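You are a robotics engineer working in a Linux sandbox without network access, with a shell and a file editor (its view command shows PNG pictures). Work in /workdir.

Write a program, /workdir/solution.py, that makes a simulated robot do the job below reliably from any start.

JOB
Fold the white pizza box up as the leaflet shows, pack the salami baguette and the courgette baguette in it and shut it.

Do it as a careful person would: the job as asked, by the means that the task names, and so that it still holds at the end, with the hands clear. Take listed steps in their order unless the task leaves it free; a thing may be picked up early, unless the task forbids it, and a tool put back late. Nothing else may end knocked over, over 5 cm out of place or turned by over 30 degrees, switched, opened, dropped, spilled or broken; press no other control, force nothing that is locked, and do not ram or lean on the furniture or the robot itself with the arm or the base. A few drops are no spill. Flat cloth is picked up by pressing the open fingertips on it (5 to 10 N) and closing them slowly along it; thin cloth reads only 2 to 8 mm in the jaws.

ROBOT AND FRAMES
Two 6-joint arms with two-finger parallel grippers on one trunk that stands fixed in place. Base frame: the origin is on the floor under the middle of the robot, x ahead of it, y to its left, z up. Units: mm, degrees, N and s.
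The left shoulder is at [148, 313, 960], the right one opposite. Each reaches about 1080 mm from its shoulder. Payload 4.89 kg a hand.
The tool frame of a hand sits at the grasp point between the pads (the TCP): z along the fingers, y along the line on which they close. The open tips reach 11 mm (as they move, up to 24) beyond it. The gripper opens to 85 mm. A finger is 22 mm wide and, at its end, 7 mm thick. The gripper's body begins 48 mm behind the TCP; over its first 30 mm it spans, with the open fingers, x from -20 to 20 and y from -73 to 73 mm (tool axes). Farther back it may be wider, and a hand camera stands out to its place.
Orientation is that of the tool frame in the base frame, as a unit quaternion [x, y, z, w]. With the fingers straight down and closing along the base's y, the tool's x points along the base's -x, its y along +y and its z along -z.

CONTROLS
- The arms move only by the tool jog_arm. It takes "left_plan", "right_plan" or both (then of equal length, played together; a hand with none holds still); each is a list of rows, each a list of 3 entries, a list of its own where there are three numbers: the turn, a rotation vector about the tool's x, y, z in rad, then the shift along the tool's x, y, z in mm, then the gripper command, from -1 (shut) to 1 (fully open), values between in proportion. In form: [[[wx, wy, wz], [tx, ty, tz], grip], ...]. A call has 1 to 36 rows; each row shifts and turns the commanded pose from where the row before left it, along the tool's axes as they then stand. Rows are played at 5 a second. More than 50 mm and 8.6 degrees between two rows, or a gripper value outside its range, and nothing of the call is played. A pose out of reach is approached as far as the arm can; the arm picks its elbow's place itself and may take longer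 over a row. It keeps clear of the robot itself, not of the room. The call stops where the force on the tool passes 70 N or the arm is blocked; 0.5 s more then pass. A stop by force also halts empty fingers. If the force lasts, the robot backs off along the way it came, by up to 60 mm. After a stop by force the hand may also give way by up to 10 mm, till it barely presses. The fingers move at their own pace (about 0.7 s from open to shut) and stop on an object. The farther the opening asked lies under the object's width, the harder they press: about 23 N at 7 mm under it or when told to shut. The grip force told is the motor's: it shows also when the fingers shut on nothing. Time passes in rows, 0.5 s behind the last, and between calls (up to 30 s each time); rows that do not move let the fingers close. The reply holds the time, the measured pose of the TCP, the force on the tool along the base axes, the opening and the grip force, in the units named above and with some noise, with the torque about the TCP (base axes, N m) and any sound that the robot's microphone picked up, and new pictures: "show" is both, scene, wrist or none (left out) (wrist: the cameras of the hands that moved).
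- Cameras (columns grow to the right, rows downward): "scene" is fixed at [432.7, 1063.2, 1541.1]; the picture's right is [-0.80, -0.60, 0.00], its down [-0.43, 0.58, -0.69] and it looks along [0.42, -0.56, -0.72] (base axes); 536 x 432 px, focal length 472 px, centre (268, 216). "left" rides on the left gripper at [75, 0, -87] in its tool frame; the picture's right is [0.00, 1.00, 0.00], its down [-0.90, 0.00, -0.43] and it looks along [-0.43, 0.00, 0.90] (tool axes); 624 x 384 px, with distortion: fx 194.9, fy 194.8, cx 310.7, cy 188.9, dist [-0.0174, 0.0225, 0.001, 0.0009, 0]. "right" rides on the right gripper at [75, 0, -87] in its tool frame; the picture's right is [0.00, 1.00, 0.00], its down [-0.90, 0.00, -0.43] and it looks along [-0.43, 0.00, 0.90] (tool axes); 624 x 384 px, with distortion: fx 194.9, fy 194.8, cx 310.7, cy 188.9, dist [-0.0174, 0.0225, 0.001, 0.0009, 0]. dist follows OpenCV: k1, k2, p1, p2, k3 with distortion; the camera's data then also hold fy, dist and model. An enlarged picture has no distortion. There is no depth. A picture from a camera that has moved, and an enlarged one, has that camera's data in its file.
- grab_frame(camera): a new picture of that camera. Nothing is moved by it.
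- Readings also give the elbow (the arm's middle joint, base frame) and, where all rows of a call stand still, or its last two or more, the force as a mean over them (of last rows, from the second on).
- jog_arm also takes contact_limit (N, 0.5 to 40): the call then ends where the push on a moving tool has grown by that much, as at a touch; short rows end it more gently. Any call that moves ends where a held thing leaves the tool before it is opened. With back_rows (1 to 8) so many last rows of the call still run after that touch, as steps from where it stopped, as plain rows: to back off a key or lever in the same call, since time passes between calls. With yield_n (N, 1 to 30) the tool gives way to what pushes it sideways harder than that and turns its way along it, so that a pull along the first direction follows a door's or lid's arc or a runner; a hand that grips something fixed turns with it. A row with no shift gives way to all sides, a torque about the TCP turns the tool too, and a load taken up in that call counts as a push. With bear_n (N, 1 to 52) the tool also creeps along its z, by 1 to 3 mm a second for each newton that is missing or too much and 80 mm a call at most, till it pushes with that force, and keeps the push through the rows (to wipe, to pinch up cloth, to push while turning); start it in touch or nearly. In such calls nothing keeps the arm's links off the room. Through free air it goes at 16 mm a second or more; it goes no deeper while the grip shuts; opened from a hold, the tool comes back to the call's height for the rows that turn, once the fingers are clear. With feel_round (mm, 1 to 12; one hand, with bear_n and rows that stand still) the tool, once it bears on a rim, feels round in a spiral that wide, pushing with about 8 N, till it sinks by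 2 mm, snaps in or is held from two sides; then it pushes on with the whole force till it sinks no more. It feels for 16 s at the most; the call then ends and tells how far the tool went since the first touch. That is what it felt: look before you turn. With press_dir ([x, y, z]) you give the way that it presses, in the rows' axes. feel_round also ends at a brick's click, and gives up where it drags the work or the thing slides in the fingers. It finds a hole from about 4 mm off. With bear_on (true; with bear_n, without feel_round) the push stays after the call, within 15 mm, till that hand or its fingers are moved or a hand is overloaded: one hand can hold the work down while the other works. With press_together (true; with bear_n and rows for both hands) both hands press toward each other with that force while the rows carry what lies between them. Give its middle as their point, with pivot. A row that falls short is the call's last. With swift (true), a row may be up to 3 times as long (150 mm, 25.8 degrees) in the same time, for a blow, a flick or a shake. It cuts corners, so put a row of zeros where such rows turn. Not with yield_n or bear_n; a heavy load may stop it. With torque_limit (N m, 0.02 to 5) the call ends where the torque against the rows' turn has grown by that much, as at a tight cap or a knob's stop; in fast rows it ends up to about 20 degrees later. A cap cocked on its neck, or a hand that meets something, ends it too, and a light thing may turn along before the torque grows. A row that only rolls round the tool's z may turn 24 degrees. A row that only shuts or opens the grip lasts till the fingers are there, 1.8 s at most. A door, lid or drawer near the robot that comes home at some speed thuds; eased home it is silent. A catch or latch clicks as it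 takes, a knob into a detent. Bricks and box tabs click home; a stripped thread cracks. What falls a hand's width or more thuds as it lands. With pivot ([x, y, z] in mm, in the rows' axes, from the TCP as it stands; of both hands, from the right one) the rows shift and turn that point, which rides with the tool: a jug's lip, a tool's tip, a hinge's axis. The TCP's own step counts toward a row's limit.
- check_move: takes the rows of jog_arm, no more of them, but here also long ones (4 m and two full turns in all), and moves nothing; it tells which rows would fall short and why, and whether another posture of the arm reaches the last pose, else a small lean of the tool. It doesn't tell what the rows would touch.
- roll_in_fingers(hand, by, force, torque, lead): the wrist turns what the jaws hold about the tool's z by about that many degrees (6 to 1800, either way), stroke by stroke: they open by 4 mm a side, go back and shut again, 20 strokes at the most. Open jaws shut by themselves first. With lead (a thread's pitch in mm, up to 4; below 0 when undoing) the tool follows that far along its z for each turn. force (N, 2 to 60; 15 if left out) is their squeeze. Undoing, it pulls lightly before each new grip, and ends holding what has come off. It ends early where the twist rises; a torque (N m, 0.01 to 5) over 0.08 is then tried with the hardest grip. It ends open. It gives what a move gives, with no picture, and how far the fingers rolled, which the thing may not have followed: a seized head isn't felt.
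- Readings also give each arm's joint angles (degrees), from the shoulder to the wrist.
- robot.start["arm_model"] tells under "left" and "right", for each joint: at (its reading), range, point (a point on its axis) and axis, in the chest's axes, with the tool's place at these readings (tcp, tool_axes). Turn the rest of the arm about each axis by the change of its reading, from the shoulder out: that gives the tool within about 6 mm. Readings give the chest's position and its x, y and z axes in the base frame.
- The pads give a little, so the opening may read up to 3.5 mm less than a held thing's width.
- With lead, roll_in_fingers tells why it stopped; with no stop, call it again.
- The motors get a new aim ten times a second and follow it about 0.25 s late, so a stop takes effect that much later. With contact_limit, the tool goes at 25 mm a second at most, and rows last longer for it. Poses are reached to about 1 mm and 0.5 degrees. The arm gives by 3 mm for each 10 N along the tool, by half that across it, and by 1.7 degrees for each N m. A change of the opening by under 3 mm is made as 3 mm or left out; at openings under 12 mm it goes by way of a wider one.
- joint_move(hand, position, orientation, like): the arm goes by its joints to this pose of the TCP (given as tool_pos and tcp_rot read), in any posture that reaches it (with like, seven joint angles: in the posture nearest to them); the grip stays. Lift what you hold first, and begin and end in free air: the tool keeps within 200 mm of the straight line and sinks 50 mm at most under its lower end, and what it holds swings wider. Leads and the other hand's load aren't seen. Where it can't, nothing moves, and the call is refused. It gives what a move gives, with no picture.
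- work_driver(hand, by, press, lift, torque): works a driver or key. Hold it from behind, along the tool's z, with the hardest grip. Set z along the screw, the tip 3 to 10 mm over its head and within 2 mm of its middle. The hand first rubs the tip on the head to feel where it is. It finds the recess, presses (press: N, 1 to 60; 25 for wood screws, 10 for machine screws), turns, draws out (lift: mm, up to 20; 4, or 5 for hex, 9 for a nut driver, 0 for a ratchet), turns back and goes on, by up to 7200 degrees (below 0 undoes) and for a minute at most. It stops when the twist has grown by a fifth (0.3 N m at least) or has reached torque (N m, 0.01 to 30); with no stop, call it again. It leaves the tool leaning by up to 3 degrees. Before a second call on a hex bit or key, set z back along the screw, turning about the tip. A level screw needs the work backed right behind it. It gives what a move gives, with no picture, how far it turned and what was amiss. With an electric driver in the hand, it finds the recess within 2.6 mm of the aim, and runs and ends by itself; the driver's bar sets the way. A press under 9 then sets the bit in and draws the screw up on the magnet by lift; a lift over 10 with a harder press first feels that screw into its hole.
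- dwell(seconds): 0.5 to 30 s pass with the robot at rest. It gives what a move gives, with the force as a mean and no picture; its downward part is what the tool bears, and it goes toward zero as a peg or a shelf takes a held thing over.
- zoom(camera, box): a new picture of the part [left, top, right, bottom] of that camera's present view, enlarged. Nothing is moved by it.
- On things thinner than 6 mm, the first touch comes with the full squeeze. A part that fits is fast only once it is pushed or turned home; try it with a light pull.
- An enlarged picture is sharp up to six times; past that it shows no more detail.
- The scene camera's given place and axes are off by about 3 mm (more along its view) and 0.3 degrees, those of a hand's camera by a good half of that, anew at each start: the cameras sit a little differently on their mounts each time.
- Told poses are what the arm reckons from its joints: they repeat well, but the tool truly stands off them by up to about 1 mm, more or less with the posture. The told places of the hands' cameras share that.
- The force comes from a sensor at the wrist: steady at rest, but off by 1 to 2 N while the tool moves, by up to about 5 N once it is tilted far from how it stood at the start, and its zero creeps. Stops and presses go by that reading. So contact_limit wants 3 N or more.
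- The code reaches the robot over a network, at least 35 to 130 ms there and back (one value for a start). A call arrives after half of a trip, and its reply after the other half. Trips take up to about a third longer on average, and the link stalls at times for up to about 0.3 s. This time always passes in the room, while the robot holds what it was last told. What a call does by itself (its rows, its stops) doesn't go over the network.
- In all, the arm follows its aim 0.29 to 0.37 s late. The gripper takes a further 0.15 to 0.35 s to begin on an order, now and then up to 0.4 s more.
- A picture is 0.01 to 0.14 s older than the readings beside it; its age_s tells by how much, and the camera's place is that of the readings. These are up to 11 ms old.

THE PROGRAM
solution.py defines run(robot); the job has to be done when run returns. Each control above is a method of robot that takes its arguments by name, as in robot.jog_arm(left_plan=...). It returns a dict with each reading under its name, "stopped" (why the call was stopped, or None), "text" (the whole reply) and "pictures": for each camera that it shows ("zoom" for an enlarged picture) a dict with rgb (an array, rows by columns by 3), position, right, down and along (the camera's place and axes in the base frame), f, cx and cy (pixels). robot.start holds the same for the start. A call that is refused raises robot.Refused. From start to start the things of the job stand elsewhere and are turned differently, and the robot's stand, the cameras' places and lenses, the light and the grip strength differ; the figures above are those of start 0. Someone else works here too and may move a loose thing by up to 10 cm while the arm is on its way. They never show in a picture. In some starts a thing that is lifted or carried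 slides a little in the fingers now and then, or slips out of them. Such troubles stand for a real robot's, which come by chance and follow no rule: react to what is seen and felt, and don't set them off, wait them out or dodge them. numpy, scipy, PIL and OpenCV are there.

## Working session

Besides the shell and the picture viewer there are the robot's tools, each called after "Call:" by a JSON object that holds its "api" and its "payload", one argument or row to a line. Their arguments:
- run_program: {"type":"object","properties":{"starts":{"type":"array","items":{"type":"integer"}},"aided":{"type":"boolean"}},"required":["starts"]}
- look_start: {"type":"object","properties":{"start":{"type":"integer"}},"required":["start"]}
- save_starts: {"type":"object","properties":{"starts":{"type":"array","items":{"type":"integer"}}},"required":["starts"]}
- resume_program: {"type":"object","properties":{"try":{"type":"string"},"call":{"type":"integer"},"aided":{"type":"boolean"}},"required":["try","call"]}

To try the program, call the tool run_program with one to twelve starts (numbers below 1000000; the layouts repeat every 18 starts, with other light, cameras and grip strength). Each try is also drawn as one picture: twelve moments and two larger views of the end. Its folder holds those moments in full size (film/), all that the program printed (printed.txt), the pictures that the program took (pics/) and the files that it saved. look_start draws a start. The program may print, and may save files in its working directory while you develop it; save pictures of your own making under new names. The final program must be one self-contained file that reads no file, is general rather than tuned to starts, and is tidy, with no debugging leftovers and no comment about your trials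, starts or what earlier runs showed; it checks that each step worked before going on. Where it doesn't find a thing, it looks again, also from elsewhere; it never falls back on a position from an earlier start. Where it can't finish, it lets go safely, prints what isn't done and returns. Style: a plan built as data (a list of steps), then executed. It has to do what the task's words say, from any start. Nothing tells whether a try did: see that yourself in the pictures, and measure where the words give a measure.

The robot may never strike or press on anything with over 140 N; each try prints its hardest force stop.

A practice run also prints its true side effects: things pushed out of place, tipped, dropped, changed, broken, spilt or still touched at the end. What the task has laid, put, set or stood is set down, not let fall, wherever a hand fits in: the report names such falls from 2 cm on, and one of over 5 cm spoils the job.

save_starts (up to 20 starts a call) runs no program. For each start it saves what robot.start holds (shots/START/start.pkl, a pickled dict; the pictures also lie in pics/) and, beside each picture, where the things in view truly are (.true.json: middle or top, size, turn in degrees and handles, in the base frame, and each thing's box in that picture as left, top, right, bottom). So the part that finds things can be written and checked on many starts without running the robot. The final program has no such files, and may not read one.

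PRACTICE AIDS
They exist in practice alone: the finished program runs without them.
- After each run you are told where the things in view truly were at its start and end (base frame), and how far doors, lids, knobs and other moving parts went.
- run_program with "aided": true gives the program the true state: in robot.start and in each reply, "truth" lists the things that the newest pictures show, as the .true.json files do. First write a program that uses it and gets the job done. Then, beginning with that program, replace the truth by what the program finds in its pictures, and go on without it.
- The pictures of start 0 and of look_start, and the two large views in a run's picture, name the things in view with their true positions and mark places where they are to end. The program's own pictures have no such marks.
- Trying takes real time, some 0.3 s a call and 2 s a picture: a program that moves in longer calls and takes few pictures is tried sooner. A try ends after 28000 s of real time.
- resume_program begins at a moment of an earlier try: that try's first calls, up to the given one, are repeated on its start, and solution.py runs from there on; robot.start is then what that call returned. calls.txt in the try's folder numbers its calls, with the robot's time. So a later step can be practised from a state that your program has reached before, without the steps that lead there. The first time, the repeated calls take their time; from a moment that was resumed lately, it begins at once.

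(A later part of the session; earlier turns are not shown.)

Call:
{"api": "resume_program", "payload": {
  "try": "033_start15",
  "call": 242,
  "aided": true
}}

```text
start 15: the program ran to its end; ended at 875 s after 88 calls; force stops 0; side effects: none; picture: runs/039_start15/film.png
truly, at the start (base frame, mm): white pizza box middle [757.0, 511.0, 741.0], turned -10.0 degrees; salami baguette middle [891.0, 214.0, 763.0], turned 115.0 degrees; white pizza box inside top [757.0, 513.0, 743.0], turned -10.0 degrees; courgette baguette middle [804.0, 182.0, 763.0], turned 107.0 degrees; white pizza box left side middle [643.0, 531.0, 741.0], turned to 0.0 degrees (shut 90.0, open 0.0); white pizza box left front ear middle [622.0, 411.0, 741.0], turned to -0.0 degrees (shut 90.0, open 0.0); white pizza box left back ear middle [664.0, 650.0, 741.0], turned to 0.0 degrees (shut 90.0, open 0.0); white pizza box front wall middle [736.0, 392.0, 741.0], turned to -0.0 degrees (shut 90.0, open 0.0); white pizza box back wall middle [778.0, 630.0, 741.0], turned to -0.0 degrees (shut 90.0, open 0.0); white pizza box wall top middle [731.0, 365.0, 741.0], turned to -0.0 degrees (shut 90.0, open 0.0); white pizza box left lid wing middle [694.0, 766.0, 741.0], turned to 0.0 degrees (shut 90.0, open 0.0); white pizza box inner wall middle [727.0, 339.0, 741.0], turned to 0.0 degrees (shut 90.0, open 0.0); white pizza box lid middle [798.0, 744.0, 741.0], turned to 0.0 degrees (shut 90.0, open 0.0)
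truly, at the end (base frame, mm): white pizza box middle [719.0, 462.0, 741.0], turned -1.0 degrees; salami baguette middle [756.0, 461.0, 754.0], turned 89.0 degrees; white pizza box inside top [719.0, 463.0, 743.0], turned -1.0 degrees; courgette baguette middle [683.0, 463.0, 754.0], turned 89.0 degrees; white pizza box wall top middle [718.0, 368.0, 789.0], turned to 91.3 degrees (shut 90.0, open 0.0); white pizza box left front ear middle [655.0, 369.0, 766.0], turned to 89.6 degrees (shut 90.0, open 0.0); white pizza box lid middle [719.0, 468.0, 786.0], turned to 94.3 degrees (shut 90.0, open 0.0); white pizza box inner wall middle [718.0, 372.0, 766.0], turned to 87.8 degrees (shut 90.0, open 0.0); white pizza box front wall middle [718.0, 365.0, 766.0], turned to 89.4 degrees (shut 90.0, open 0.0); white pizza box lid flap middle [718.0, 376.0, 763.0], turned to 85.5 degrees (shut 90.0, open 0.0); white pizza box right lid wing middle [805.0, 465.0, 767.0], turned to 93.0 degrees (shut 90.0, open 0.0); white pizza box right side middle [810.0, 460.0, 766.0], turned to 89.6 degrees (shut 90.0, open 0.0); white pizza box left lid wing middle [633.0, 467.0, 767.0], turned to 92.7 degrees (shut 90.0, open 0.0); white pizza box left side middle [627.0, 463.0, 766.0], turned to 90.0 degrees (shut 90.0, open 0.0); white pizza box right back ear middle [785.0, 554.0, 766.0], turned to 89.9 degrees (shut 90.0, open 0.0); white pizza box back wall middle [720.0, 559.0, 766.0], turned to 87.8 degrees (shut 90.0, open 0.0)
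truly, parts that move: white pizza box left side turns from 90 (shut) to 0 (open) degrees: 0 at the start, 0 to 90 on the way, 90 at the end; white pizza box left front ear turns from 90 (shut) to 0 (open) degrees: -0 at the start, -0 to 89.6 on the way, 89.6 at the end; white pizza box left back ear turns from 90 (shut) to 0 (open) degrees: 0 at the start, 0 to 90.4 on the way, 90.1 at the end; white pizza box front wall turns from 90 (shut) to 0 (open) degrees: -0 at the start, -0 to 89.4 on the way, 89.4 at the end; white pizza box back wall turns from 90 (shut) to 0 (open) degrees: -0 at the start, -0 to 90.5 on the way, 87.8 at the end; white pizza box wall top turns from 90 (shut) to 0 (open) degrees: -0 at the start, -0 to 91.4 on the way, 91.3 at the end; white pizza box left lid wing turns from 90 (shut) to 0 (open) degrees: 0 at the start, 0 to 156.5 on the way, 92.7 at the end; white pizza box inner wall turns from 90 (shut) to 0 (open) degrees: 0 at the start, 0 to 87.8 on the way, 87.8 at the end
73.1 [([718.0, 462.0, 741.0], 0.0, 0)] BW=90 FW=89 IW=88 LFE=90 LLW=94 LS=90 L=60 LF=69 RBE=90 RLW=94 RS=90 WT=91
(88, 64, 75) t=774.7 F [2.2, 0.3, 0.7] w 70.4 [([718.0, 462.0, 741.0], 0.0, 0)] BW=90 FW=89 IW=88 LFE=90 LLW=94 LS=90 L=64 LF=76 RBE=90 RLW=94 RS=90 WT=91
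 t=774.7 [740.8, 419.2, 867.9] err [2.4, -0.1, -4.0] [-0.2, 0.1, -0.1] F [2.2, 0.3, 0.7] w 70.4 0.6
(88, 72, 106) t=778.1 F [1.8, -2.0, 1.4] w 58.4 [([718.0, 462.0, 741.0], 0.0, 0)] BW=86 FW=89 IW=88 LFE=90 LLW=93 LS=90 L=76 LF=100 RBE=89 RLW=94 RS=90 WT=91
 t=778.1 [740.8, 412.7, 848.0] err [2.4, -0.6, -3.9] [-0.1, 0.1, -0.3] F [1.8, -2.0, 1.4] w 58.4 1.7
(88, 78, 106) t=780.4 F [0.5, -1.8, 0.8] w 58.4 [([717.0, 462.0, 741.0], 0.0, 0)] BW=86 FW=89 IW=88 LFE=90 LLW=93 LS=90 L=81 LF=99 RBE=89 RLW=93 RS=90 WT=91
 t=780.4 [740.9, 406.7, 832.5] err [2.4, -0.9, -3.7] [-0.4, -0.0, -0.2] F [0.5, -1.8, 0.8] w 58.4 1.3
(88, 83, 106) t=782.8 F [0.1, -0.2, 4.8] w 58.9 [([717.0, 462.0, 741.0], 1.0, 0)] BW=86 FW=89 IW=88 LFE=90 LLW=93 LS=90 L=84 LF=102 RBE=89 RLW=93 RS=90 WT=91
 t=782.8 [740.7, 404.9, 821.1] err [2.2, 0.8, -1.6] [-0.8, 0.2, -0.4] F [0.1, -0.2, 4.8] w 58.9 2.3
released flap t=785.6 F [0.5, 5.7, 4.8] w 85.6 [([718.0, 461.0, 741.0], 0.0, 0)] BW=87 FW=89 IW=88 LFE=90 LLW=93 LS=90 L=84 LF=101 RBE=89 RLW=93 RS=90 WT=91
right off t=788.2 F [0.9, 1.7, 0.0] w 85.1 [([719.0, 462.0, 741.0], -1.0, 0)] BW=87 FW=89 IW=88 LFE=90 LLW=93 LS=90 L=86 LF=90 RBE=89 RLW=93 RS=90 WT=91
down t=790.5 F [1.1, 0.9, 0.3] w 85.1 [([719.0, 462.0, 741.0], -1.0, 0)] BW=88 FW=89 IW=88 LFE=90 LLW=93 LS=90 L=94 LF=86 RBE=89 RLW=93 RS=90 WT=91
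press t=792.3 F [0.6, 1.0, 4.1] w 85.6 [([719.0, 462.0, 741.0], -1.0, 0)] BW=88 FW=89 IW=88 LFE=90 LLW=93 LS=90 L=94 LF=85 RBE=89 RLW=93 RS=90 WT=91
press t=794.1 F [-0.3, 2.5, 7.1] w 86.5 [([719.0, 462.0, 741.0], -1.0, 0)] BW=90 FW=89 IW=88 LFE=90 LLW=93 LS=90 L=92 LF=88 RBE=90 RLW=93 RS=90 WT=91
off t=797.5 F [1.1, 1.2, -1.0] w 85.1 [([719.0, 462.0, 741.0], -1.0, 0)] BW=88 FW=89 IW=88 LFE=90 LLW=93 LS=90 L=94 LF=86 RBE=90 RLW=93 RS=90 WT=91
later t=823.3 F [1.7, 0.9, -0.8] w 85.1 [([719.0, 462.0, 741.0], -1.0, 0)] BW=88 FW=89 IW=88 LFE=90 LLW=93 LS=90 L=94 LF=86 RBE=90 RLW=93 RS=90 WT=91
later t=849.1 F [1.7, 0.7, -1.0] w 85.1 [([719.0, 462.0, 741.0], -1.0, 0)] BW=88 FW=89 IW=88 LFE=90 LLW=93 LS=90 L=94 LF=86 RBE=90 RLW=93 RS=90 WT=91
later t=874.9 F [1.2, 0.6, -0.6] w 85.1 [([719.0, 462.0, 741.0], -1.0, 0)] BW=88 FW=89 IW=88 LFE=90 LLW=93 LS=90 L=94 LF=86 RBE=90 RLW=93 RS=90 WT=91
```

```bash
cd /workdir; head -36 runs/039_start15/printed.txt | cut -c1-170 | grep -v "^ t="
```

```text
start t=624.9 F [1.4, 1.8, 0.0] w 3.2 [([716.0, 463.0, 743.0], 15.0, 1)] BW=10 FW=89 IW=88 LBE=90 LFE=90 LLW=82 LS=90 L=-2 LF=50 RBE=90 RLW=82 WT=91
top t=635.6 F [0.4, 0.0, -1.0] w 3.2 [([716.0, 476.0, 757.0], 15.0, 9)] BW=11 FW=89 IW=88 LBE=90 LFE=90 LLW=82 LS=90 LF=119 RBE=90 RLW=82 WT=91
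turned t=641.4 F [1.1, 1.3, -0.7] w 2.8 [([715.0, 459.0, 757.0], 0.0, 10)] BW=12 FW=89 IW=88 LBE=90 LFE=90 LLW=82 LS=90 L=-2 LF=75 RBE=90 RLW=82 WT=91
flap done t=646.5 F [1.3, 0.8, -1.4] w 20.0 [([716.0, 457.0, 741.0], 0.0, 0)] BW=18 FW=89 IW=88 LBE=90 LFE=90 LLW=82 LS=90 L=-2 LF=69 RBE=90 RLW=82 WT=91
 on t=653.8 F [0.6, -1.1, 6.3] w 0.0 [([716.0, 460.0, 763.0], 0.0, 13)] BW=13 LBE=90 LFE=90 LLW=81 LS=90 LF=69 RBE=90 RLW=82 RS=90 WT=91
 top t=668.5 F [3.1, 1.2, 3.9] w 0.0 [([716.0, 462.0, 763.0], 1.0, 13)] BW=13 IW=88 LBE=90 LFE=90 LLW=156 LS=90 LF=69 RBE=90 RLW=82 RS=90
pressed t=672.7 F [1.2, 1.2, -0.9] w 0.0 [([716.0, 459.0, 741.0], 1.0, 0)] BW=13 LBE=90 LFE=90 LLW=94 LS=90 L=-2 LF=69 RBE=90 RLW=82 RS=90 WT=91
 on t=676.5 F [2.2, -1.3, 5.5] w 0.0 [([716.0, 462.0, 762.0], 1.0, 12)] BW=12 IW=88 LBE=90 LLW=94 LS=90 LF=69 RBE=90 RLW=79 RS=90 WT=91
 top t=691.2 F [0.2, 0.7, 3.9] w 0.0 [([716.0, 464.0, 761.0], 0.0, 12)] BW=12 IW=88 LBE=90 LLW=94 LS=90 LF=69 RBE=90 RLW=157 RS=90 WT=91
pressed t=695.4 F [1.3, 0.9, -1.0] w 0.0 [([716.0, 462.0, 741.0], 0.0, 0)] BW=12 IW=88 LBE=90 LLW=94 LS=90 L=-2 LF=69 RBE=90 RLW=94 RS=90 WT=91
over t=699.9 F [1.0, 1.0, -1.2] w 70.4 [([716.0, 462.0, 741.0], 0.0, 0)] BW=12 FW=89 IW=88 LBE=90 LFE=90 LS=90 RBE=90 RS=90 WT=91
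grip t=707.1 [894.1, 216.5, 771.9] err [3.1, 2.5, -4.2] [0.1, 0.5, -0.0] F [0.5, 1.0, 0.7] w 56.8 0.0
down t=714.6 [754.2, 463.5, 765.7] err [2.2, 1.4, -1.4] [-0.2, 0.6, -0.5] F [1.4, 0.7, 0.6] w 48.8 6.5
packed t=718.4 F [1.3, 1.1, -0.6] w 57.3 [([718.0, 462.0, 741.0], 0.0, 0)] BW=12 FW=89 IW=88 LBE=90 LFE=90 LLW=94 LS=90 L=-2 RBE=90 RLW=94 RS=90 WT=91
grip t=725.4 [813.4, 185.5, 773.8] err [3.4, 1.5, -2.3] [0.0, 0.4, -0.2] F [1.0, 0.9, 4.8] w 48.1 1.1
down t=733.0 [682.2, 462.8, 765.1] err [2.2, 0.9, -2.0] [0.3, 0.3, -0.2] F [1.2, 0.8, -1.1] w 48.8 6.0
packed t=736.8 F [1.0, 1.3, -1.0] w 57.3 [([718.0, 462.0, 741.0], 0.0, 0)] BW=12 FW=89 IW=88 LBE=90 LFE=90 LLW=94 LS=90 L=-2 RBE=90 RLW=94 RS=90 WT=91
[-0.83  0.16 16.01]
hold t=751.8 [643.0, 353.7, 809.6] err [0.1, 0.3, 9.6] [0.0, -0.9, -0.6] F [-2.0, 0.2, 15.8] w 0.0 29.3
held t=751.8 F [2.3, 1.9, -0.3] w 70.4 [([718.0, 462.0, 741.0], 0.0, 0)] BW=12 FW=89 IW=88 LBE=90 LFE=90 LLW=94 LS=90 L=-2 LF=69 RLW=94 RS=90 WT=91
under t=754.1 F [2.1, 2.5, -0.3] w 70.4 [([718.0, 462.0, 741.0], 0.0, 0)] BW=12 FW=89 IW=88 LBE=90 LFE=90 LLW=94 LS=90 L=-2 LF=69 RLW=94 RS=90 WT=91
(60, 10) t=758.5 F [1.2, 2.1, -0.9] w 70.4 [([718.0, 462.0, 742.0], 0.0, 0)] BW=63 FW=89 IW=88 LBE=90 LFE=90 LLW=94 LS=90 L=6 LF=69 RLW=94 RS=90 WT=91
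(88, 10) t=761.3 F [0.8, 1.7, 0.2] w 70.4 [([718.0, 462.0, 741.0], 0.0, 0)] BW=89 FW=89 IW=88 LBE=90 LFE=90 LLW=94 LS=90 L=9 LF=69 RLW=94 RS=90 WT=91
(88, 22, 30, 35, 85) t=765.0 F [2.0, 2.7, 0.5] w 84.0 [([718.0, 462.0, 741.0], 0.0, 0)] BW=90 FW=89 IW=88 LBE=90 LFE=90 LLW=94 LS=90 L=19 LF=69 RLW=94 RS=90 WT=91
(88, 35, 58, 42, 85) t=767.7 F [2.1, 2.8, 1.0] w 84.0 [([718.0, 462.0, 741.0], 0.0, 0)] BW=90 FW=89 IW=88 LFE=90 LLW=94 LS=90 L=32 LF=69 RBE=90 RLW=94 RS=90 WT=91
(88, 60, 58, 25, 85) t=770.5 F [1.6, 2.6, 0.3] w 84.0 [([718.0, 462.0, 742.0], 0.0, 0)] BW=90 FW=89 IW=88 LFE=90 LLW=94 LS=90 L=58 LF=69 RBE=90 RLW=94 RS=90 WT=91
fork t=772.7 F [0.7, 0.7, 0.7] w 73.1 [([718.0, 462.0, 741.0], 0.0, 0)] BW=90 FW=89 IW=88 LFE=90 LLW=94 LS=90 L=60 LF=69 RBE=90 RLW=94 RS=90 WT=91
(88, 64, 75) t=774.7 F [2.2, 0.3, 0.7] w 70.4 [([718.0, 462.0, 741.0], 0.0, 0)] BW=90 FW=89 IW=88 LFE=90 LLW=94 LS=90 L=64 LF=76 RBE=90 RLW=94 RS=90 WT=91
(88, 72, 106) t=778.1 F [1.8, -2.0, 1.4] w 58.4 [([718.0, 462.0, 741.0], 0.0, 0)] BW=86 FW=89 IW=88 LFE=90 LLW=93 LS=90 L=76 LF=100 RBE=89 RLW=94 RS=90 WT=91
```

View /workdir/runs/039_start15/shots.png

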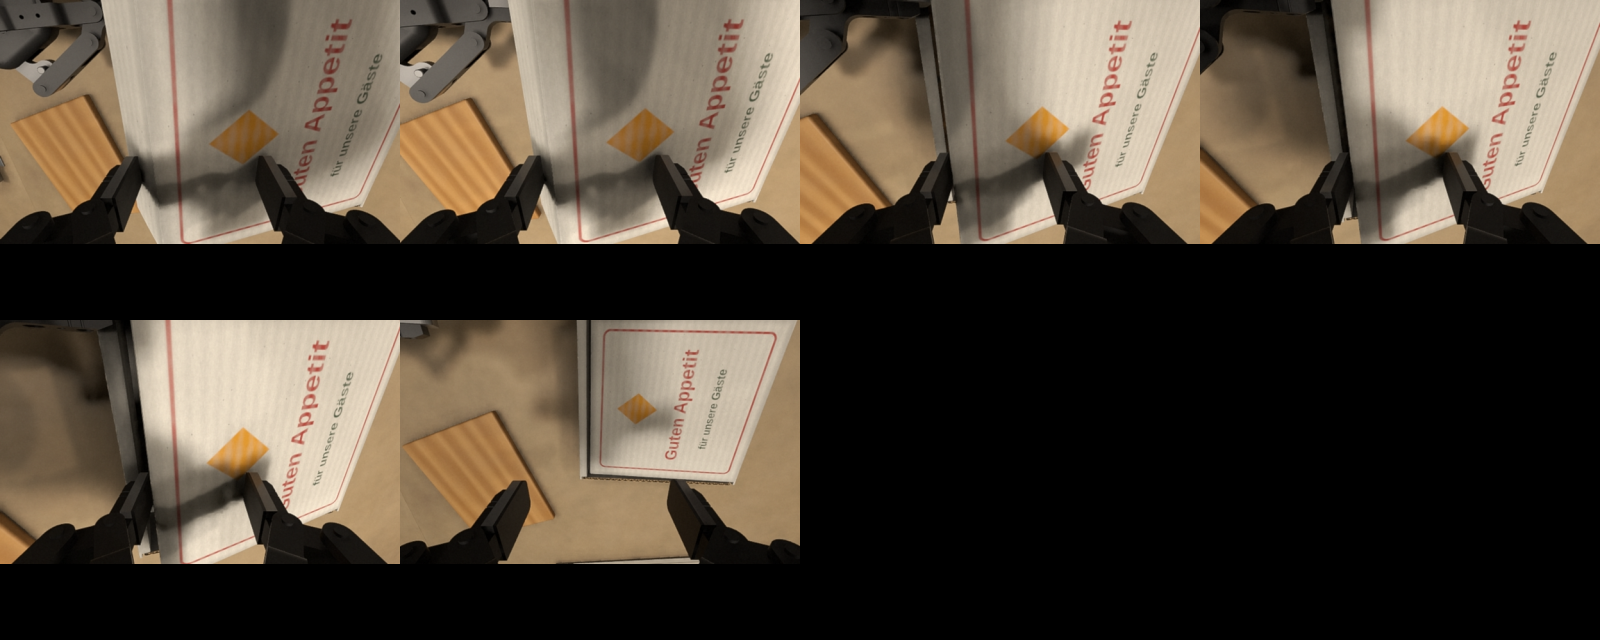

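```bash
cd /workdir; head -19 runs/039_start15/printed.txt | cut -c1-150 | grep -n "^ t=\|NOTE\|STOP\|grip"; sed -n 258,272p runs/039_start15/calls.txt | tr '\n' ';'; python3 - <<'E'
import pickle
s=pickle.load(open('/workdir/shots/0/start.pkl','rb'))
print(s.keys()); print(s['text'][:1500])
E
```

```text
6: t=653.8 [623.2, 716.5, 805.0] err [0.5, 0.3, 2.3] [-0.6, 0.1, -0.3] F [0.6, -1.1, 6.3] w 0.0 28.7
8: t=668.5 [662.7, 717.8, 782.6] err [1.2, 1.3, 1.0] [-0.7, 0.0, -0.3] F [3.1, 1.2, 3.9] w 0.0 28.8
11: t=676.5 [804.5, 721.7, 804.8] err [2.1, 1.1, 2.1] [-0.6, 0.0, -0.3] F [2.2, -1.3, 5.5] w 0.0 29.3
13: t=691.2 [764.1, 722.0, 782.4] err [0.4, 2.1, 0.8] [-0.7, 0.2, -0.5] F [0.2, 0.7, 3.9] w 0.0 29.3
16:grip t=707.1 [894.1, 216.5, 771.9] err [3.1, 2.5, -4.2] [0.1, 0.5, -0.0] F [0.5, 1.0, 0.7] w 56.8 0.0
19:grip t=725.4 [813.4, 185.5, 773.8] err [3.4, 1.5, -2.3] [0.0, 0.4, -0.2] F [1.0, 0.9, 4.8] w 48.1 1.1
258 668.7 s grab_frame;259 672.7 s jog_arm;260 672.8 s grab_frame;261 676.5 s jog_arm;262 676.6 s grab_frame;263 680.5 s jog_arm;264 691.2 s dwell;265 691.3 s grab_frame;266 695.4 s jog_arm;267 695.5 s grab_frame;268 696.9 s jog_arm;269 699.9 s jog_arm;270 700.0 s grab_frame;271 707.1 s jog_arm;272 714.6 s jog_arm;dict_keys(['stopped', 'text', 'clock', 'left_tool_pos', 'left_tcp_rot', 'left_ft_force', 'left_torque', 'left_grip_width', 'left_gripper_force', 'left_joint angles', 'left_elbow', 'right_tool_pos', 'right_tcp_rot', 'right_ft_force', 'right_torque', 'right_grip_width', 'right_gripper_force', 'right_joint angles', 'right_elbow', 'chest position', 'chest axes', 'pictures', 'arm_model'])
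clock: 0.0
left_tool_pos: [506.5, 612.5, 1025.7]
left_tcp_rot: [0.0, 1.0, 0.0, 0.0]
left_ft_force: [0.0, 0.0, 0.0]
left_torque: [0.0, 0.0, 0.0]
left_grip_width: 85.2
left_gripper_force: 0.2
left_joint angles: [-39.4, -0.9, 0.0, 108.3, 107.3, 90.0, -39.4]
left_elbow: [59.0, 410.0, 1385.2]
right_tool_pos: [558.2, -48.0, 1070.8]
right_tcp_rot: [0.0, 1.0, 0.0, 0.001]
right_ft_force: [0.0, 0.0, 0.0]
right_torque: [0.0, 0.0, 0.0]
right_grip_width: 85.2
right_gripper_force: 0.0
right_joint angles: [24.3, 16.3, 0.0, 81.8, 98.1, 90.0, 24.3]
right_elbow: [165.0, -365.1, 1367.9]
chest position: [0.0, -0.0, 960.1]
chest axes: [[1.0, -0.0004, 0.0], [0.0004, 1.0, 0.0], [0.0, 0.0, 1.0]]
```

```bash
cd /workdir; python3 - <<'E'
import numpy as np, cv2, pickle, json
from PIL import Image
ims=[]
for s in range(18):
    p=pickle.load(open(f'shots/{s}/start.pkl','rb'))['pictures']
    im=cv2.resize(p['left']['rgb'],(416,256),interpolation=cv2.INTER_AREA).copy()
    cv2.putText(im,str(s),(4,20),0,.7,(255,0,0),2); ims.append(im)
ims+=[0*ims[0]]*2
Image.fromarray(np.vstack([np.hstack(ims[i:i+4]) for i in range(0,20,4)])).save('/tmp/m.png')
import glob
for f in sorted(glob.glob('runs/039_start15/pics/*zoom.png'))[-2:]+sorted(glob.glob('runs/003_start13/pics/*zoom.png'))[:1]+sorted(glob.glob('runs/002_start13/pics/*zoom.png'))[:3]:
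    print(f,Image.open(f).size,json.load(open(f[:-4]+'.json'))['f'])
print(p['left'].keys())
E
```

```text
runs/039_start15/pics/362_zoom.png (624, 382) 309.0
runs/039_start15/pics/381_zoom.png (624, 382) 309.0
runs/003_start13/pics/001_zoom.png (536, 432) 3137.0
runs/002_start13/pics/001_zoom.png (536, 432) 982.0
runs/002_start13/pics/002_zoom.png (536, 432) 2258.6
runs/002_start13/pics/003_zoom.png (536, 432) 2155.7
dict_keys(['position', 'right', 'down', 'along', 'f', 'cx', 'cy', 'fy', 'dist', 'model', 'age_s', 'rgb'])
```

View /tmp/m.png

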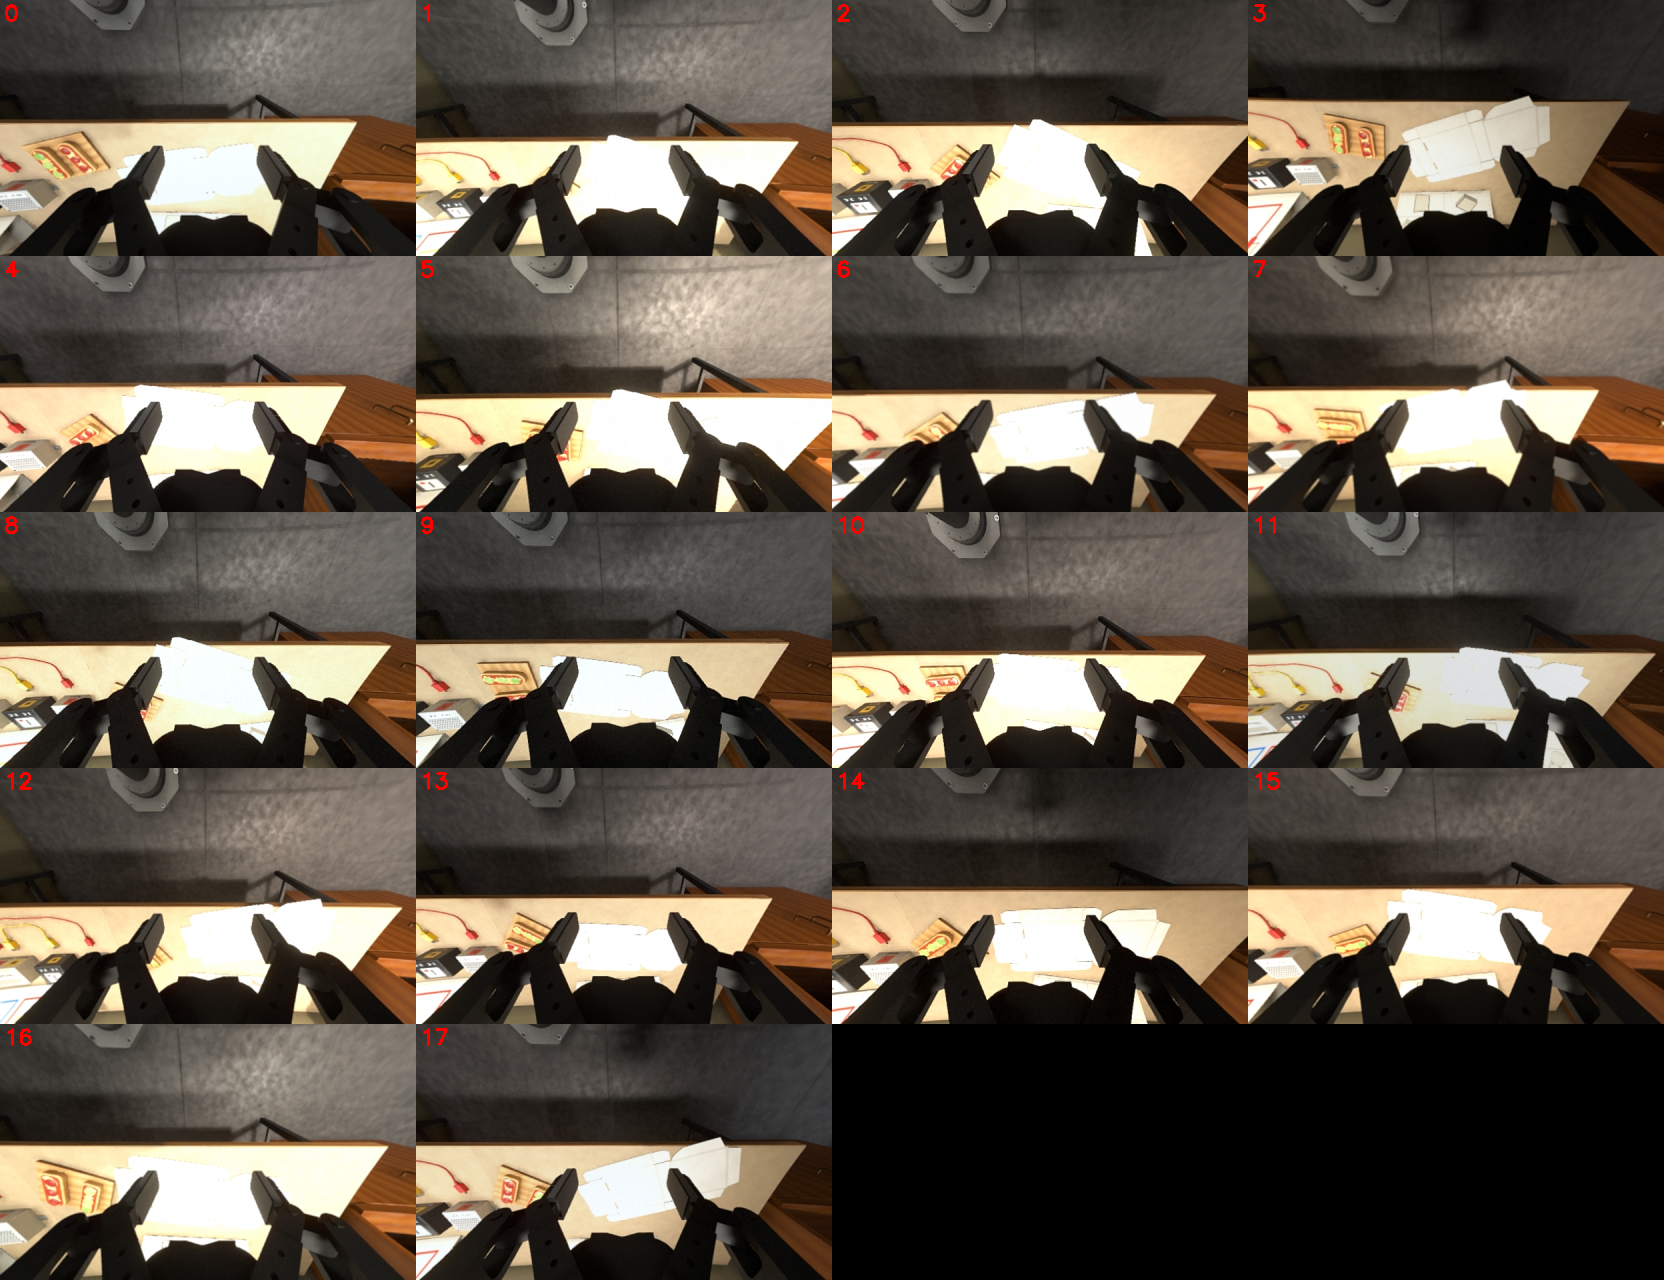

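```bash
cd /workdir; for f in e13 e14 e15; do echo "#--- $f"; cat dev/$f.py; done; ls runs; for r in 023 024 025; do echo == $r; cut -c1-170 runs/${r}_start15/printed.txt | head -16; done
```

```text
#--- e13
def run(robot):
    b=Bot(robot); state(b,'start')
    V=vise(boxframe(b))
    b.go([(V,30),(V,0)]+hold(4),h='right')
    for x,y in ((1,-1),(1,1),(-1,1),(-1,-1)): ear(b,x,y)
    b.go([(None,30)]+hold(3)+[(V@T(p=[0,0,-80]),30,15),(T(p=[-30,-200,100])@V@T(p=[0,0,-80]),30)],h='right')
    B=boxframe(b); snap_scene(b,B[:3,3],200)
    F=front(B); F2=F@T(p=[54.5,0,0]); v=-10
    b.go([(up(b.cmd['left'],60),None)])
    take(b,F2,-1,v,L=47.2,ov=30,t=40)
    r=17
    def path(a,c,n=8,dz=(0,0),Bs=(B,B)):
        out=[]
        for u in np.linspace(0,1,n+1)[1:]:
            Bu=planar(*((1-u)*Bs[0][:2,3]+u*Bs[1][:2,3]),(1-u)*yawof(Bs[0])+u*yawof(Bs[1]))
            out.append((chain(front(Bu),*((1-u)*np.array(a)+u*np.array(c)),r=r,v=v,dz=dz[0]*(1-u)+u*dz[1]),0))
        return out
    B2=planar(695,520,-20)
    b.go(path((0,20,20),(30,15,15),4)+path((30,15,15),(40,15,15),6,Bs=(B,B2))); state(b,'moved')
    b.go(path((40,15,15),(65,8,8),6,(0,-3),(B2,B2))); state(b,'65'); snap_scene(b,B2[:3,3],150)
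    b.go(path((65,8,8),(92,3,3),6,(-3,-3),(B2,B2))); state(b,'90'); snap_scene(b,B2[:3,3],150)
#--- e14
def run(robot):
    b=Bot(robot); state(b,'start')
    B=boxframe(b); F=front(B); V=b.cmd['right']
    R=B[:3,:3]@DOWN
    P=at(R,pt(B,[15,20,3]),[0,0,tip(40)])
    b.go([(up(b.cmd['left'],40),40),(up(P,90),40),(up(P,4),40),(up(P,-6),40,3)]); b.show('press')
    v=-55
    S=thumb(F,0,0,0,0,v,gap=6)
    b.go([(None,30)]+hold(3)+[(V@T(p=[0,0,-60]),30,15),(S@T(p=[0,0,-60]),0),(S,0,15)],h='right'); b.show('under','right')
    K=[(0,0,0,0),(45,5,5,0),(92,5,5,10),(92,40,12,20),(91,78,14,28)]
    for a,c,n in zip(K,K[1:],(12,12,6,6)):
        b.go([(thumb(F,*k,v),0) for k in lerp([a,c],[n])],h='right'); state(b,str(c)); b.show('','right'); snap_scene(b,F[:3,3],130)
    b.force(t=5)
    b.go([(up(P,100),40,20)]); state(b,'left off')
    w=50; v=35
    M=scis(F,-12,w,-40,58,v,-1,'I')
    print(robot.check_move(left_plan=b.rows('left',b.path('left',[(up(M,50),w),(M,w)],40,8)))['text'])
    b.go([(up(M,50),w),(M,w,10),(up(M,-5),w,3)]); b.show('handover'); state(b,'handover'); snap_scene(b,F[:3,3],130); snap(b)
    b.go([(up(b.cmd['right'],15),0,5),(up(b.cmd['right'],30)@T(p=[0,0,-100]),0,20)],h='right'); state(b,'right off'); snap_scene(b,F[:3,3],130)
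    print(b.last.keys())
#--- e15
def run(robot):
    b=Bot(robot); state(b,'start')
    B=boxframe(b); F=front(B); V=b.cmd['right']
    v=-55
    S=thumb(F,0,0,0,0,v,gap=6)
    print(np.round(V,2),np.round(S,2),b.last['right_joint angles'])
    for way in ([(None,30)]+hold(3)+[(V@T(p=[0,0,-60]),30,15)],[(S@T(p=[0,0,-60]),0)],[(S,0,15)]):
        r=b.go(way,h='right'); b.show('','right'); print(r['text'][:300].split('\n')[0], r['right_joint angles'])
002_start13
003_start13
004_start14
005_start13
006_start10
007_start10
008_start14
009_start10
010_start10
011_start15
012_start15
013_start15
014_start15
015_start15
016_start15
017_start15
018_start15
019_start15
020_start15
021_start15
022_start15
023_start15
024_start13
024_start2
024_start24
024_start3
025_start15
026_start15
027_start15
028_start15
029_start15
030_start15
031_start15
032_start15
033_start15
034_start15
035_start15
036_start15
037_start15
038_start15
039_start15
== 023
start t=272.2 F [0.1, 0.5, -0.8] w 29.9 [([660.0, 525.0, 742.0], -30.0, 0)] LBE=-1 LFE=-1 LS=78 RBE=-1 RFE=-1 RS=81
 top t=297.4 F [2.3, -2.0, 10.7] w 60.7 [([659.0, 526.0, 741.0], -30.0, 0)] FW=1 IW=-1 LBE=-1 LFE=-1 LS=78 RBE=-25 RFE=-25 RS=146
flattened t=301.4 F [0.5, 0.7, -0.4] w 60.0 [([660.0, 525.0, 742.0], -30.0, 0)] FW=1 IW=-1 LBE=-1 LFE=-1 LS=78 RBE=-11 RFE=-11 RS=87
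 top t=324.1 F [-3.1, 0.2, 11.7] w 60.7 [([662.0, 524.0, 742.0], -31.0, 0)] FW=1 LBE=-28 LFE=-28 LLW=1 LS=148 RBE=-11 RFE=-11 RS=87
flattened t=328.1 F [0.2, 0.2, -0.5] w 60.0 [([661.0, 525.0, 742.0], -30.0, 0)] FW=1 LBE=-13 LFE=-13 LLW=1 LS=88 RBE=-11 RFE=-11 RS=87
 top t=341.1 F [-0.6, 2.0, -0.9] w 2.8 [([662.0, 524.0, 742.0], -31.0, 0)] LBE=-13 LFE=-13 LS=88 RBE=-11 RFE=137 RS=88
ear t=345.9 F [0.1, 0.9, -0.6] w 14.0 [([661.0, 525.0, 742.0], -30.0, 0)] FW=1 LBE=-13 LFE=-13 LS=88 RBE=-11 RFE=79 RS=88
 top t=360.8 F [1.5, 1.9, -0.3] w 2.8 [([660.0, 525.0, 742.0], -30.0, 0)] LBE=-13 LFE=-13 LS=88 RBE=138 RFE=79 RS=88
ear t=365.5 F [0.0, 0.4, -0.5] w 14.0 [([661.0, 525.0, 742.0], -30.0, 0)] LBE=-13 LFE=-13 LS=88 RBE=79 RFE=79 RS=88
 top t=380.4 F [1.7, 4.0, -0.4] w 2.8 [([661.0, 524.0, 742.0], -30.0, 0)] LBE=138 LFE=-13 LLW=1 LS=88 RBE=79 RFE=79 RS=88
ear t=385.2 F [0.1, 0.9, -0.5] w 14.0 [([661.0, 525.0, 742.0], -30.0, 0)] LBE=79 LFE=-13 LLW=1 LS=88 RBE=79 RFE=79 RS=88
STOPPED stopped in row 28 (left hand): the held thing left the tool; the commanded pose is now the
 top t=400.0 F [0.6, 0.5, -0.2] w 0.0 [([664.0, 523.0, 742.0], -32.0, 0)] LBE=79 LFE=-8 LLW=1 LS=88 RBE=79 RFE=78 RS=88
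ear t=404.9 F [0.4, 0.9, -1.3] w 14.0 [([664.0, 523.0, 742.0], -32.0, 0)] LBE=79 LFE=-8 LS=88 RBE=79 RFE=78 RS=88
press t=408.3 [688.0, 532.4, 765.3] err [0.8, 0.2, 5.6] [-0.3, -0.0, 0.1] F [-3.0, 0.4, 11.7] w 40.5 2.1
(45, 5, 5, 0) t=418.1 F [-2.3, 0.3, 11.6] w 40.5 [([664.0, 523.0, 741.0], -32.0, 0)] FW=44 IW=6 LBE=79 LFE=-19 LS=81 RBE=79 RFE=81 RS=84 WT=8
== 024
== 025
start t=328.6 F [-0.2, 0.1, -0.6] w 60.0 [([661.0, 525.0, 742.0], -30.0, 0)] FW=1 LBE=-13 LFE=-13 LLW=1 LS=88 RBE=-11 RFE=-11 RS=87
 top t=349.8 F [-0.1, 1.0, -0.7] w 2.8 [([661.0, 525.0, 742.0], -30.0, 0)] LBE=-13 LFE=-13 LS=88 RBE=-11 RFE=152 RS=88
ear t=354.5 F [0.2, 0.2, -0.4] w 14.0 [([661.0, 525.0, 742.0], -30.0, 0)] FW=1 LBE=-13 LFE=-13 LS=88 RBE=-11 RFE=90 RS=88
 top t=377.0 F [0.3, 0.3, -0.4] w 2.8 [([660.0, 526.0, 742.0], -30.0, 0)] LBE=-13 LFE=-13 LS=88 RBE=152 RFE=90 RS=88
ear t=381.7 F [0.3, 0.4, -0.2] w 14.0 [([660.0, 525.0, 742.0], -30.0, 0)] LBE=-13 LFE=-13 LS=88 RBE=91 RFE=90 RS=88
 top t=404.2 F [1.6, 2.8, -0.2] w 2.8 [([659.0, 525.0, 742.0], -30.0, 0)] FW=1 LBE=152 LFE=-13 LLW=1 LS=88 RBE=90 RFE=90 RS=88
ear t=408.9 F [0.2, 0.4, -0.7] w 14.0 [([660.0, 526.0, 742.0], -30.0, 0)] FW=1 LBE=91 LFE=-13 LLW=1 LS=88 RBE=90 RFE=90 RS=88
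 top t=431.4 F [1.2, 1.5, -0.6] w 2.8 [([659.0, 526.0, 742.0], -30.0, 0)] FW=1 LBE=91 LFE=152 LLW=1 LS=88 RBE=90 RFE=90 RS=88
ear t=436.2 F [0.2, 0.6, -0.9] w 14.0 [([660.0, 526.0, 742.0], -30.0, 0)] FW=1 LBE=91 LFE=91 LS=88 RBE=90 RFE=90 RS=88
press t=439.6 [683.1, 536.3, 765.2] err [0.1, 0.4, 5.5] [-0.1, -0.1, -0.5] F [-3.5, 0.4, 13.0] w 40.7 2.4
(45, 5, 5, 0) t=448.9 F [-2.5, 0.4, 12.6] w 40.5 [([660.0, 526.0, 741.0], -30.0, 0)] FW=45 IW=5 LBE=91 LFE=91 LS=88 RBE=90 RFE=90 RS=88 WT=6
 t=448.9 [523.4, 398.1, 797.0] err [-0.4, -1.2, 0.5] [-0.2, -0.0, -0.1] F [-3.0, -1.3, -2.3] w 0.0 28.5
(90, 5, 5, 10) t=452.3 F [-2.4, 0.5, 12.4] w 40.5 [([660.0, 526.0, 741.0], -30.0, 0)] FW=89 IW=5 LBE=91 LFE=91 LS=88 RBE=90 RFE=90 RS=88 WT=6
 t=452.3 [553.6, 452.4, 833.0] err [-1.1, -0.7, 1.0] [-0.2, -0.5, -0.3] F [-3.8, -1.3, -1.2] w 0.0 28.9
(90, 40, 12, 20) t=454.5 F [0.1, 2.2, 11.5] w 40.7 [([661.0, 528.0, 741.0], -31.0, 0)] FW=91 IW=12 LBE=91 LFE=93 LS=88 RBE=90 RFE=93 RS=88 WT=31
 t=454.5 [567.9, 476.0, 834.6] err [-1.1, -2.0, 2.6] [-0.1, -0.2, -0.2] F [-4.8, -4.7, 1.1] w 0.0 28.7cut: runs/024_start15/printed.txt: No such file or directory
```

View /tmp/blank.png

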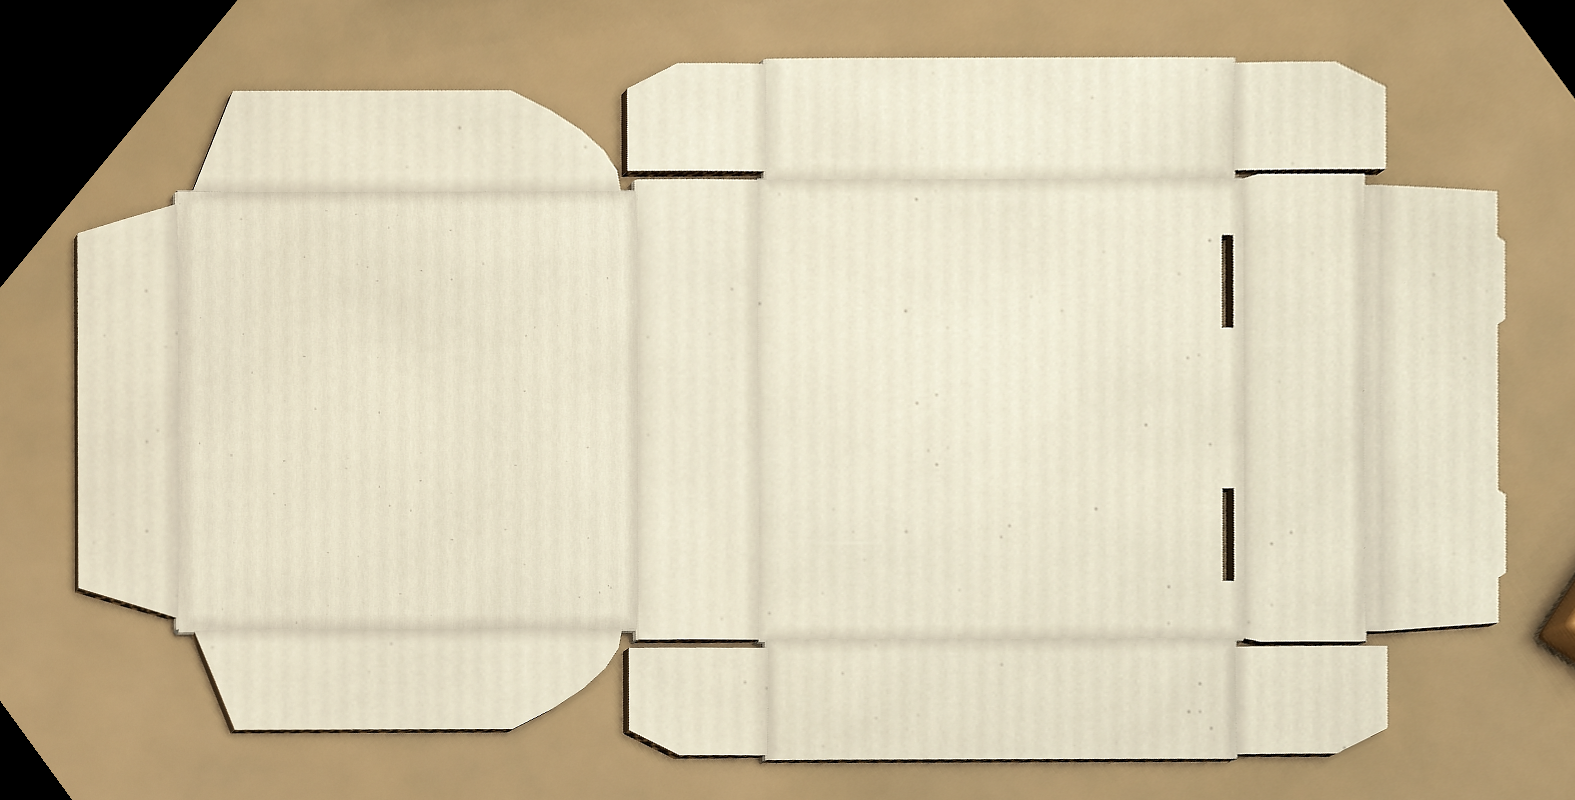

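```bash
cd /workdir; grep -n "r=[0-9]*" dev/e[5-9].py dev/e1[01].py | cut -c1-200 | head -20; for r in 024_start13 024_start2 024_start24 024_start3; do echo == $r; cut -c1-170 runs/$r/printed.txt | head -6; done; python3 - <<'E'
import json,numpy as np,glob
for s in range(18):
    T={}
    for f in glob.glob(f'/workdir/shots/{s}/pics/*.true.json'):
        for t in json.load(open(f))['things']: T[t['name']]=t
    o=[]
    for n in ('white pizza box','serving board','salami baguette','courgette baguette'):
        if n in T: o.append((T[n]['centre'][:2],T[n]['yaw']))
        else: o.append(None)
    print(s,o,[ (n,t.get('centre')) for n,t in T.items() if 'leaf' in n])
E
```

```text
dev/e5.py:9:    r=b.go([(B2@T(DOWN,[0,50,z-740]),85,8)],bear_n=12,turn=2); b.show('dragged'); state(b)
dev/e7.py:1:def scissor(b,F,sg,L=48,d=24,press=17,under=8,thmax=60,pause=(10,20,30,45),pics=True):
dev/e8.py:4:        Fr=lambda:flapframe(boxframe(b),[91.5*x,0,0],X*x)
dev/e8.py:8:        scissor(b,Fr(),sg,th0=t,th1=t+50,d=11,press=(7,5),under=6,log=7)
dev/e9.py:3:    F=flapframe(boxframe(b),[-91.5,0,0],-X); sg=1; L=48; d=34; pr=8; under=8
dev/e11.py:4:    Fr=lambda:flapframe(boxframe(b),[-91.5,0,0],-X)
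== 024_start13
STOPPED stopped in row 31 (left hand): the held thing left the tool; the commanded pose is now the
gripped t=22.6 F [3.4, -0.9, 6.2] w 3.1 [([710.0, 494.0, 741.0], -8.0, 0)] LS=38 RS=1
top t=49.2 F [0.1, -0.8, 9.5] w 2.7 [([702.0, 494.0, 741.0], -8.0, 0)] LBE=-2 LFE=-2 LS=136 RS=1
34.3
released t=56.0 F [0.0, -0.8, 0.8] w 30.0 [([707.0, 493.0, 742.0], -9.0, 0)] LBE=-1 LFE=-1 LS=81 RS=1
== 024_start2
gripped t=15.7 F [0.6, -1.0, 6.9] w 3.2 [([709.0, 495.0, 741.0], -30.0, 0)] LS=37 RS=1
top t=42.5 F [1.9, -1.5, 9.5] w 2.9 [([700.0, 499.0, 742.0], -30.0, 0)] LBE=-3 LFE=-3 LS=136 RS=1
28.2
released t=49.5 F [-0.1, 0.0, -0.7] w 30.1 [([704.0, 499.0, 742.0], -30.0, 0)] LBE=-1 LFE=-1 LS=81 RS=1
== 024_start24
STOPPED stopped in row 3 (left hand): the held thing left the tool; the commanded pose is now the 
gripped t=18.2 F [2.3, -3.2, 5.1] w 3.2 [([708.0, 569.0, 741.0], 11.0, 0)] LS=38 RS=1
top t=44.8 F [1.6, 2.4, 11.7] w 2.8 [([699.0, 568.0, 741.0], 11.0, 0)] LBE=-2 LFE=-2 LS=136 RS=1
34.2
released t=51.7 F [0.6, -0.3, 0.2] w 30.0 [([703.0, 568.0, 742.0], 10.0, 0)] LBE=-1 LFE=-1 LS=81 RS=1
== 024_start3
STOPPED stopped in row 36 (left hand): the held thing left the tool; the commanded pose is now the
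gripped t=19.1 F [-0.6, 1.3, 0.2] w 3.2 [([718.0, 498.0, 741.0], 17.0, 0)] LS=38 RS=1
top t=45.7 F [-0.1, 0.9, 2.5] w 3.2 [([713.0, 497.0, 741.0], 17.0, 0)] LBE=-2 LFE=-2 LS=136 RS=1
20.2
released t=52.4 F [-0.2, 0.1, -0.3] w 29.9 [([716.0, 497.0, 742.0], 17.0, 0)] LBE=-1 LFE=-1 LS=81 RS=1
0 [([843.0, 476.0], 8.0), ([727.0, 134.0], -166.0), ([715.0, 178.0], -161.0), ([738.0, 88.0], -169.0)] []
1 [([748.0, 511.0], -21.0), None, ([810.0, 183.0], -133.0), ([871.0, 114.0], -141.0)] []
2 [([761.0, 485.0], -28.0), ([793.0, 152.0], -51.0), ([758.0, 124.0], -46.0), ([829.0, 182.0], -54.0)] []
3 [([795.0, 499.0], 18.0), ([738.0, 145.0], 167.0), ([748.0, 189.0], 172.0), ([728.0, 99.0], 164.0)] []
4 [([746.0, 513.0], -9.0), ([830.0, 181.0], -60.0), ([791.0, 159.0], -55.0), ([871.0, 205.0], -63.0)] []
5 [([738.0, 522.0], -17.0), ([781.0, 188.0], 166.0), ([792.0, 232.0], 171.0), ([770.0, 143.0], 163.0)] []
6 [([780.0, 561.0], 12.0), ([784.0, 167.0], 32.0), ([808.0, 129.0], 37.0), ([760.0, 207.0], 29.0)] []
7 [([758.0, 537.0], 14.0), ([778.0, 198.0], 84.0), ([823.0, 193.0], 89.0), ([732.0, 203.0], 81.0)] []
8 [([741.0, 462.0], -20.0), ([877.0, 164.0], 149.0), ([900.0, 203.0], 154.0), ([853.0, 123.0], 146.0)] []
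9 [([799.0, 465.0], -9.0), ([764.0, 172.0], 90.0), ([809.0, 173.0], 95.0), ([717.0, 172.0], 87.0)] []
10 [([744.0, 472.0], -7.0), ([743.0, 123.0], -89.0), ([698.0, 122.0], -84.0), ([790.0, 124.0], -92.0)] []
11 [([732.0, 605.0], -10.0), ([797.0, 195.0], 153.0), ([817.0, 235.0], 158.0), ([776.0, 153.0], 150.0)] []
12 [([743.0, 522.0], 10.0), None, ([876.0, 98.0], 36.0), ([828.0, 177.0], 28.0)] []
13 [([853.0, 483.0], -3.0), ([783.0, 151.0], 53.0), ([819.0, 124.0], 58.0), ([746.0, 179.0], 50.0)] []
14 [([796.0, 481.0], 2.0), ([813.0, 138.0], 129.0), ([848.0, 166.0], 134.0), ([777.0, 108.0], 126.0)] []
15 [([757.0, 511.0], -10.0), None, ([891.0, 214.0], 115.0), ([804.0, 182.0], 107.0)] []
16 [([784.0, 493.0], -9.0), ([752.0, 177.0], -23.0), ([734.0, 135.0], -18.0), ([771.0, 220.0], -26.0)] []
17 [([835.0, 558.0], 18.0), ([834.0, 153.0], -31.0), ([811.0, 115.0], -26.0), ([859.0, 194.0], -34.0)] []
```

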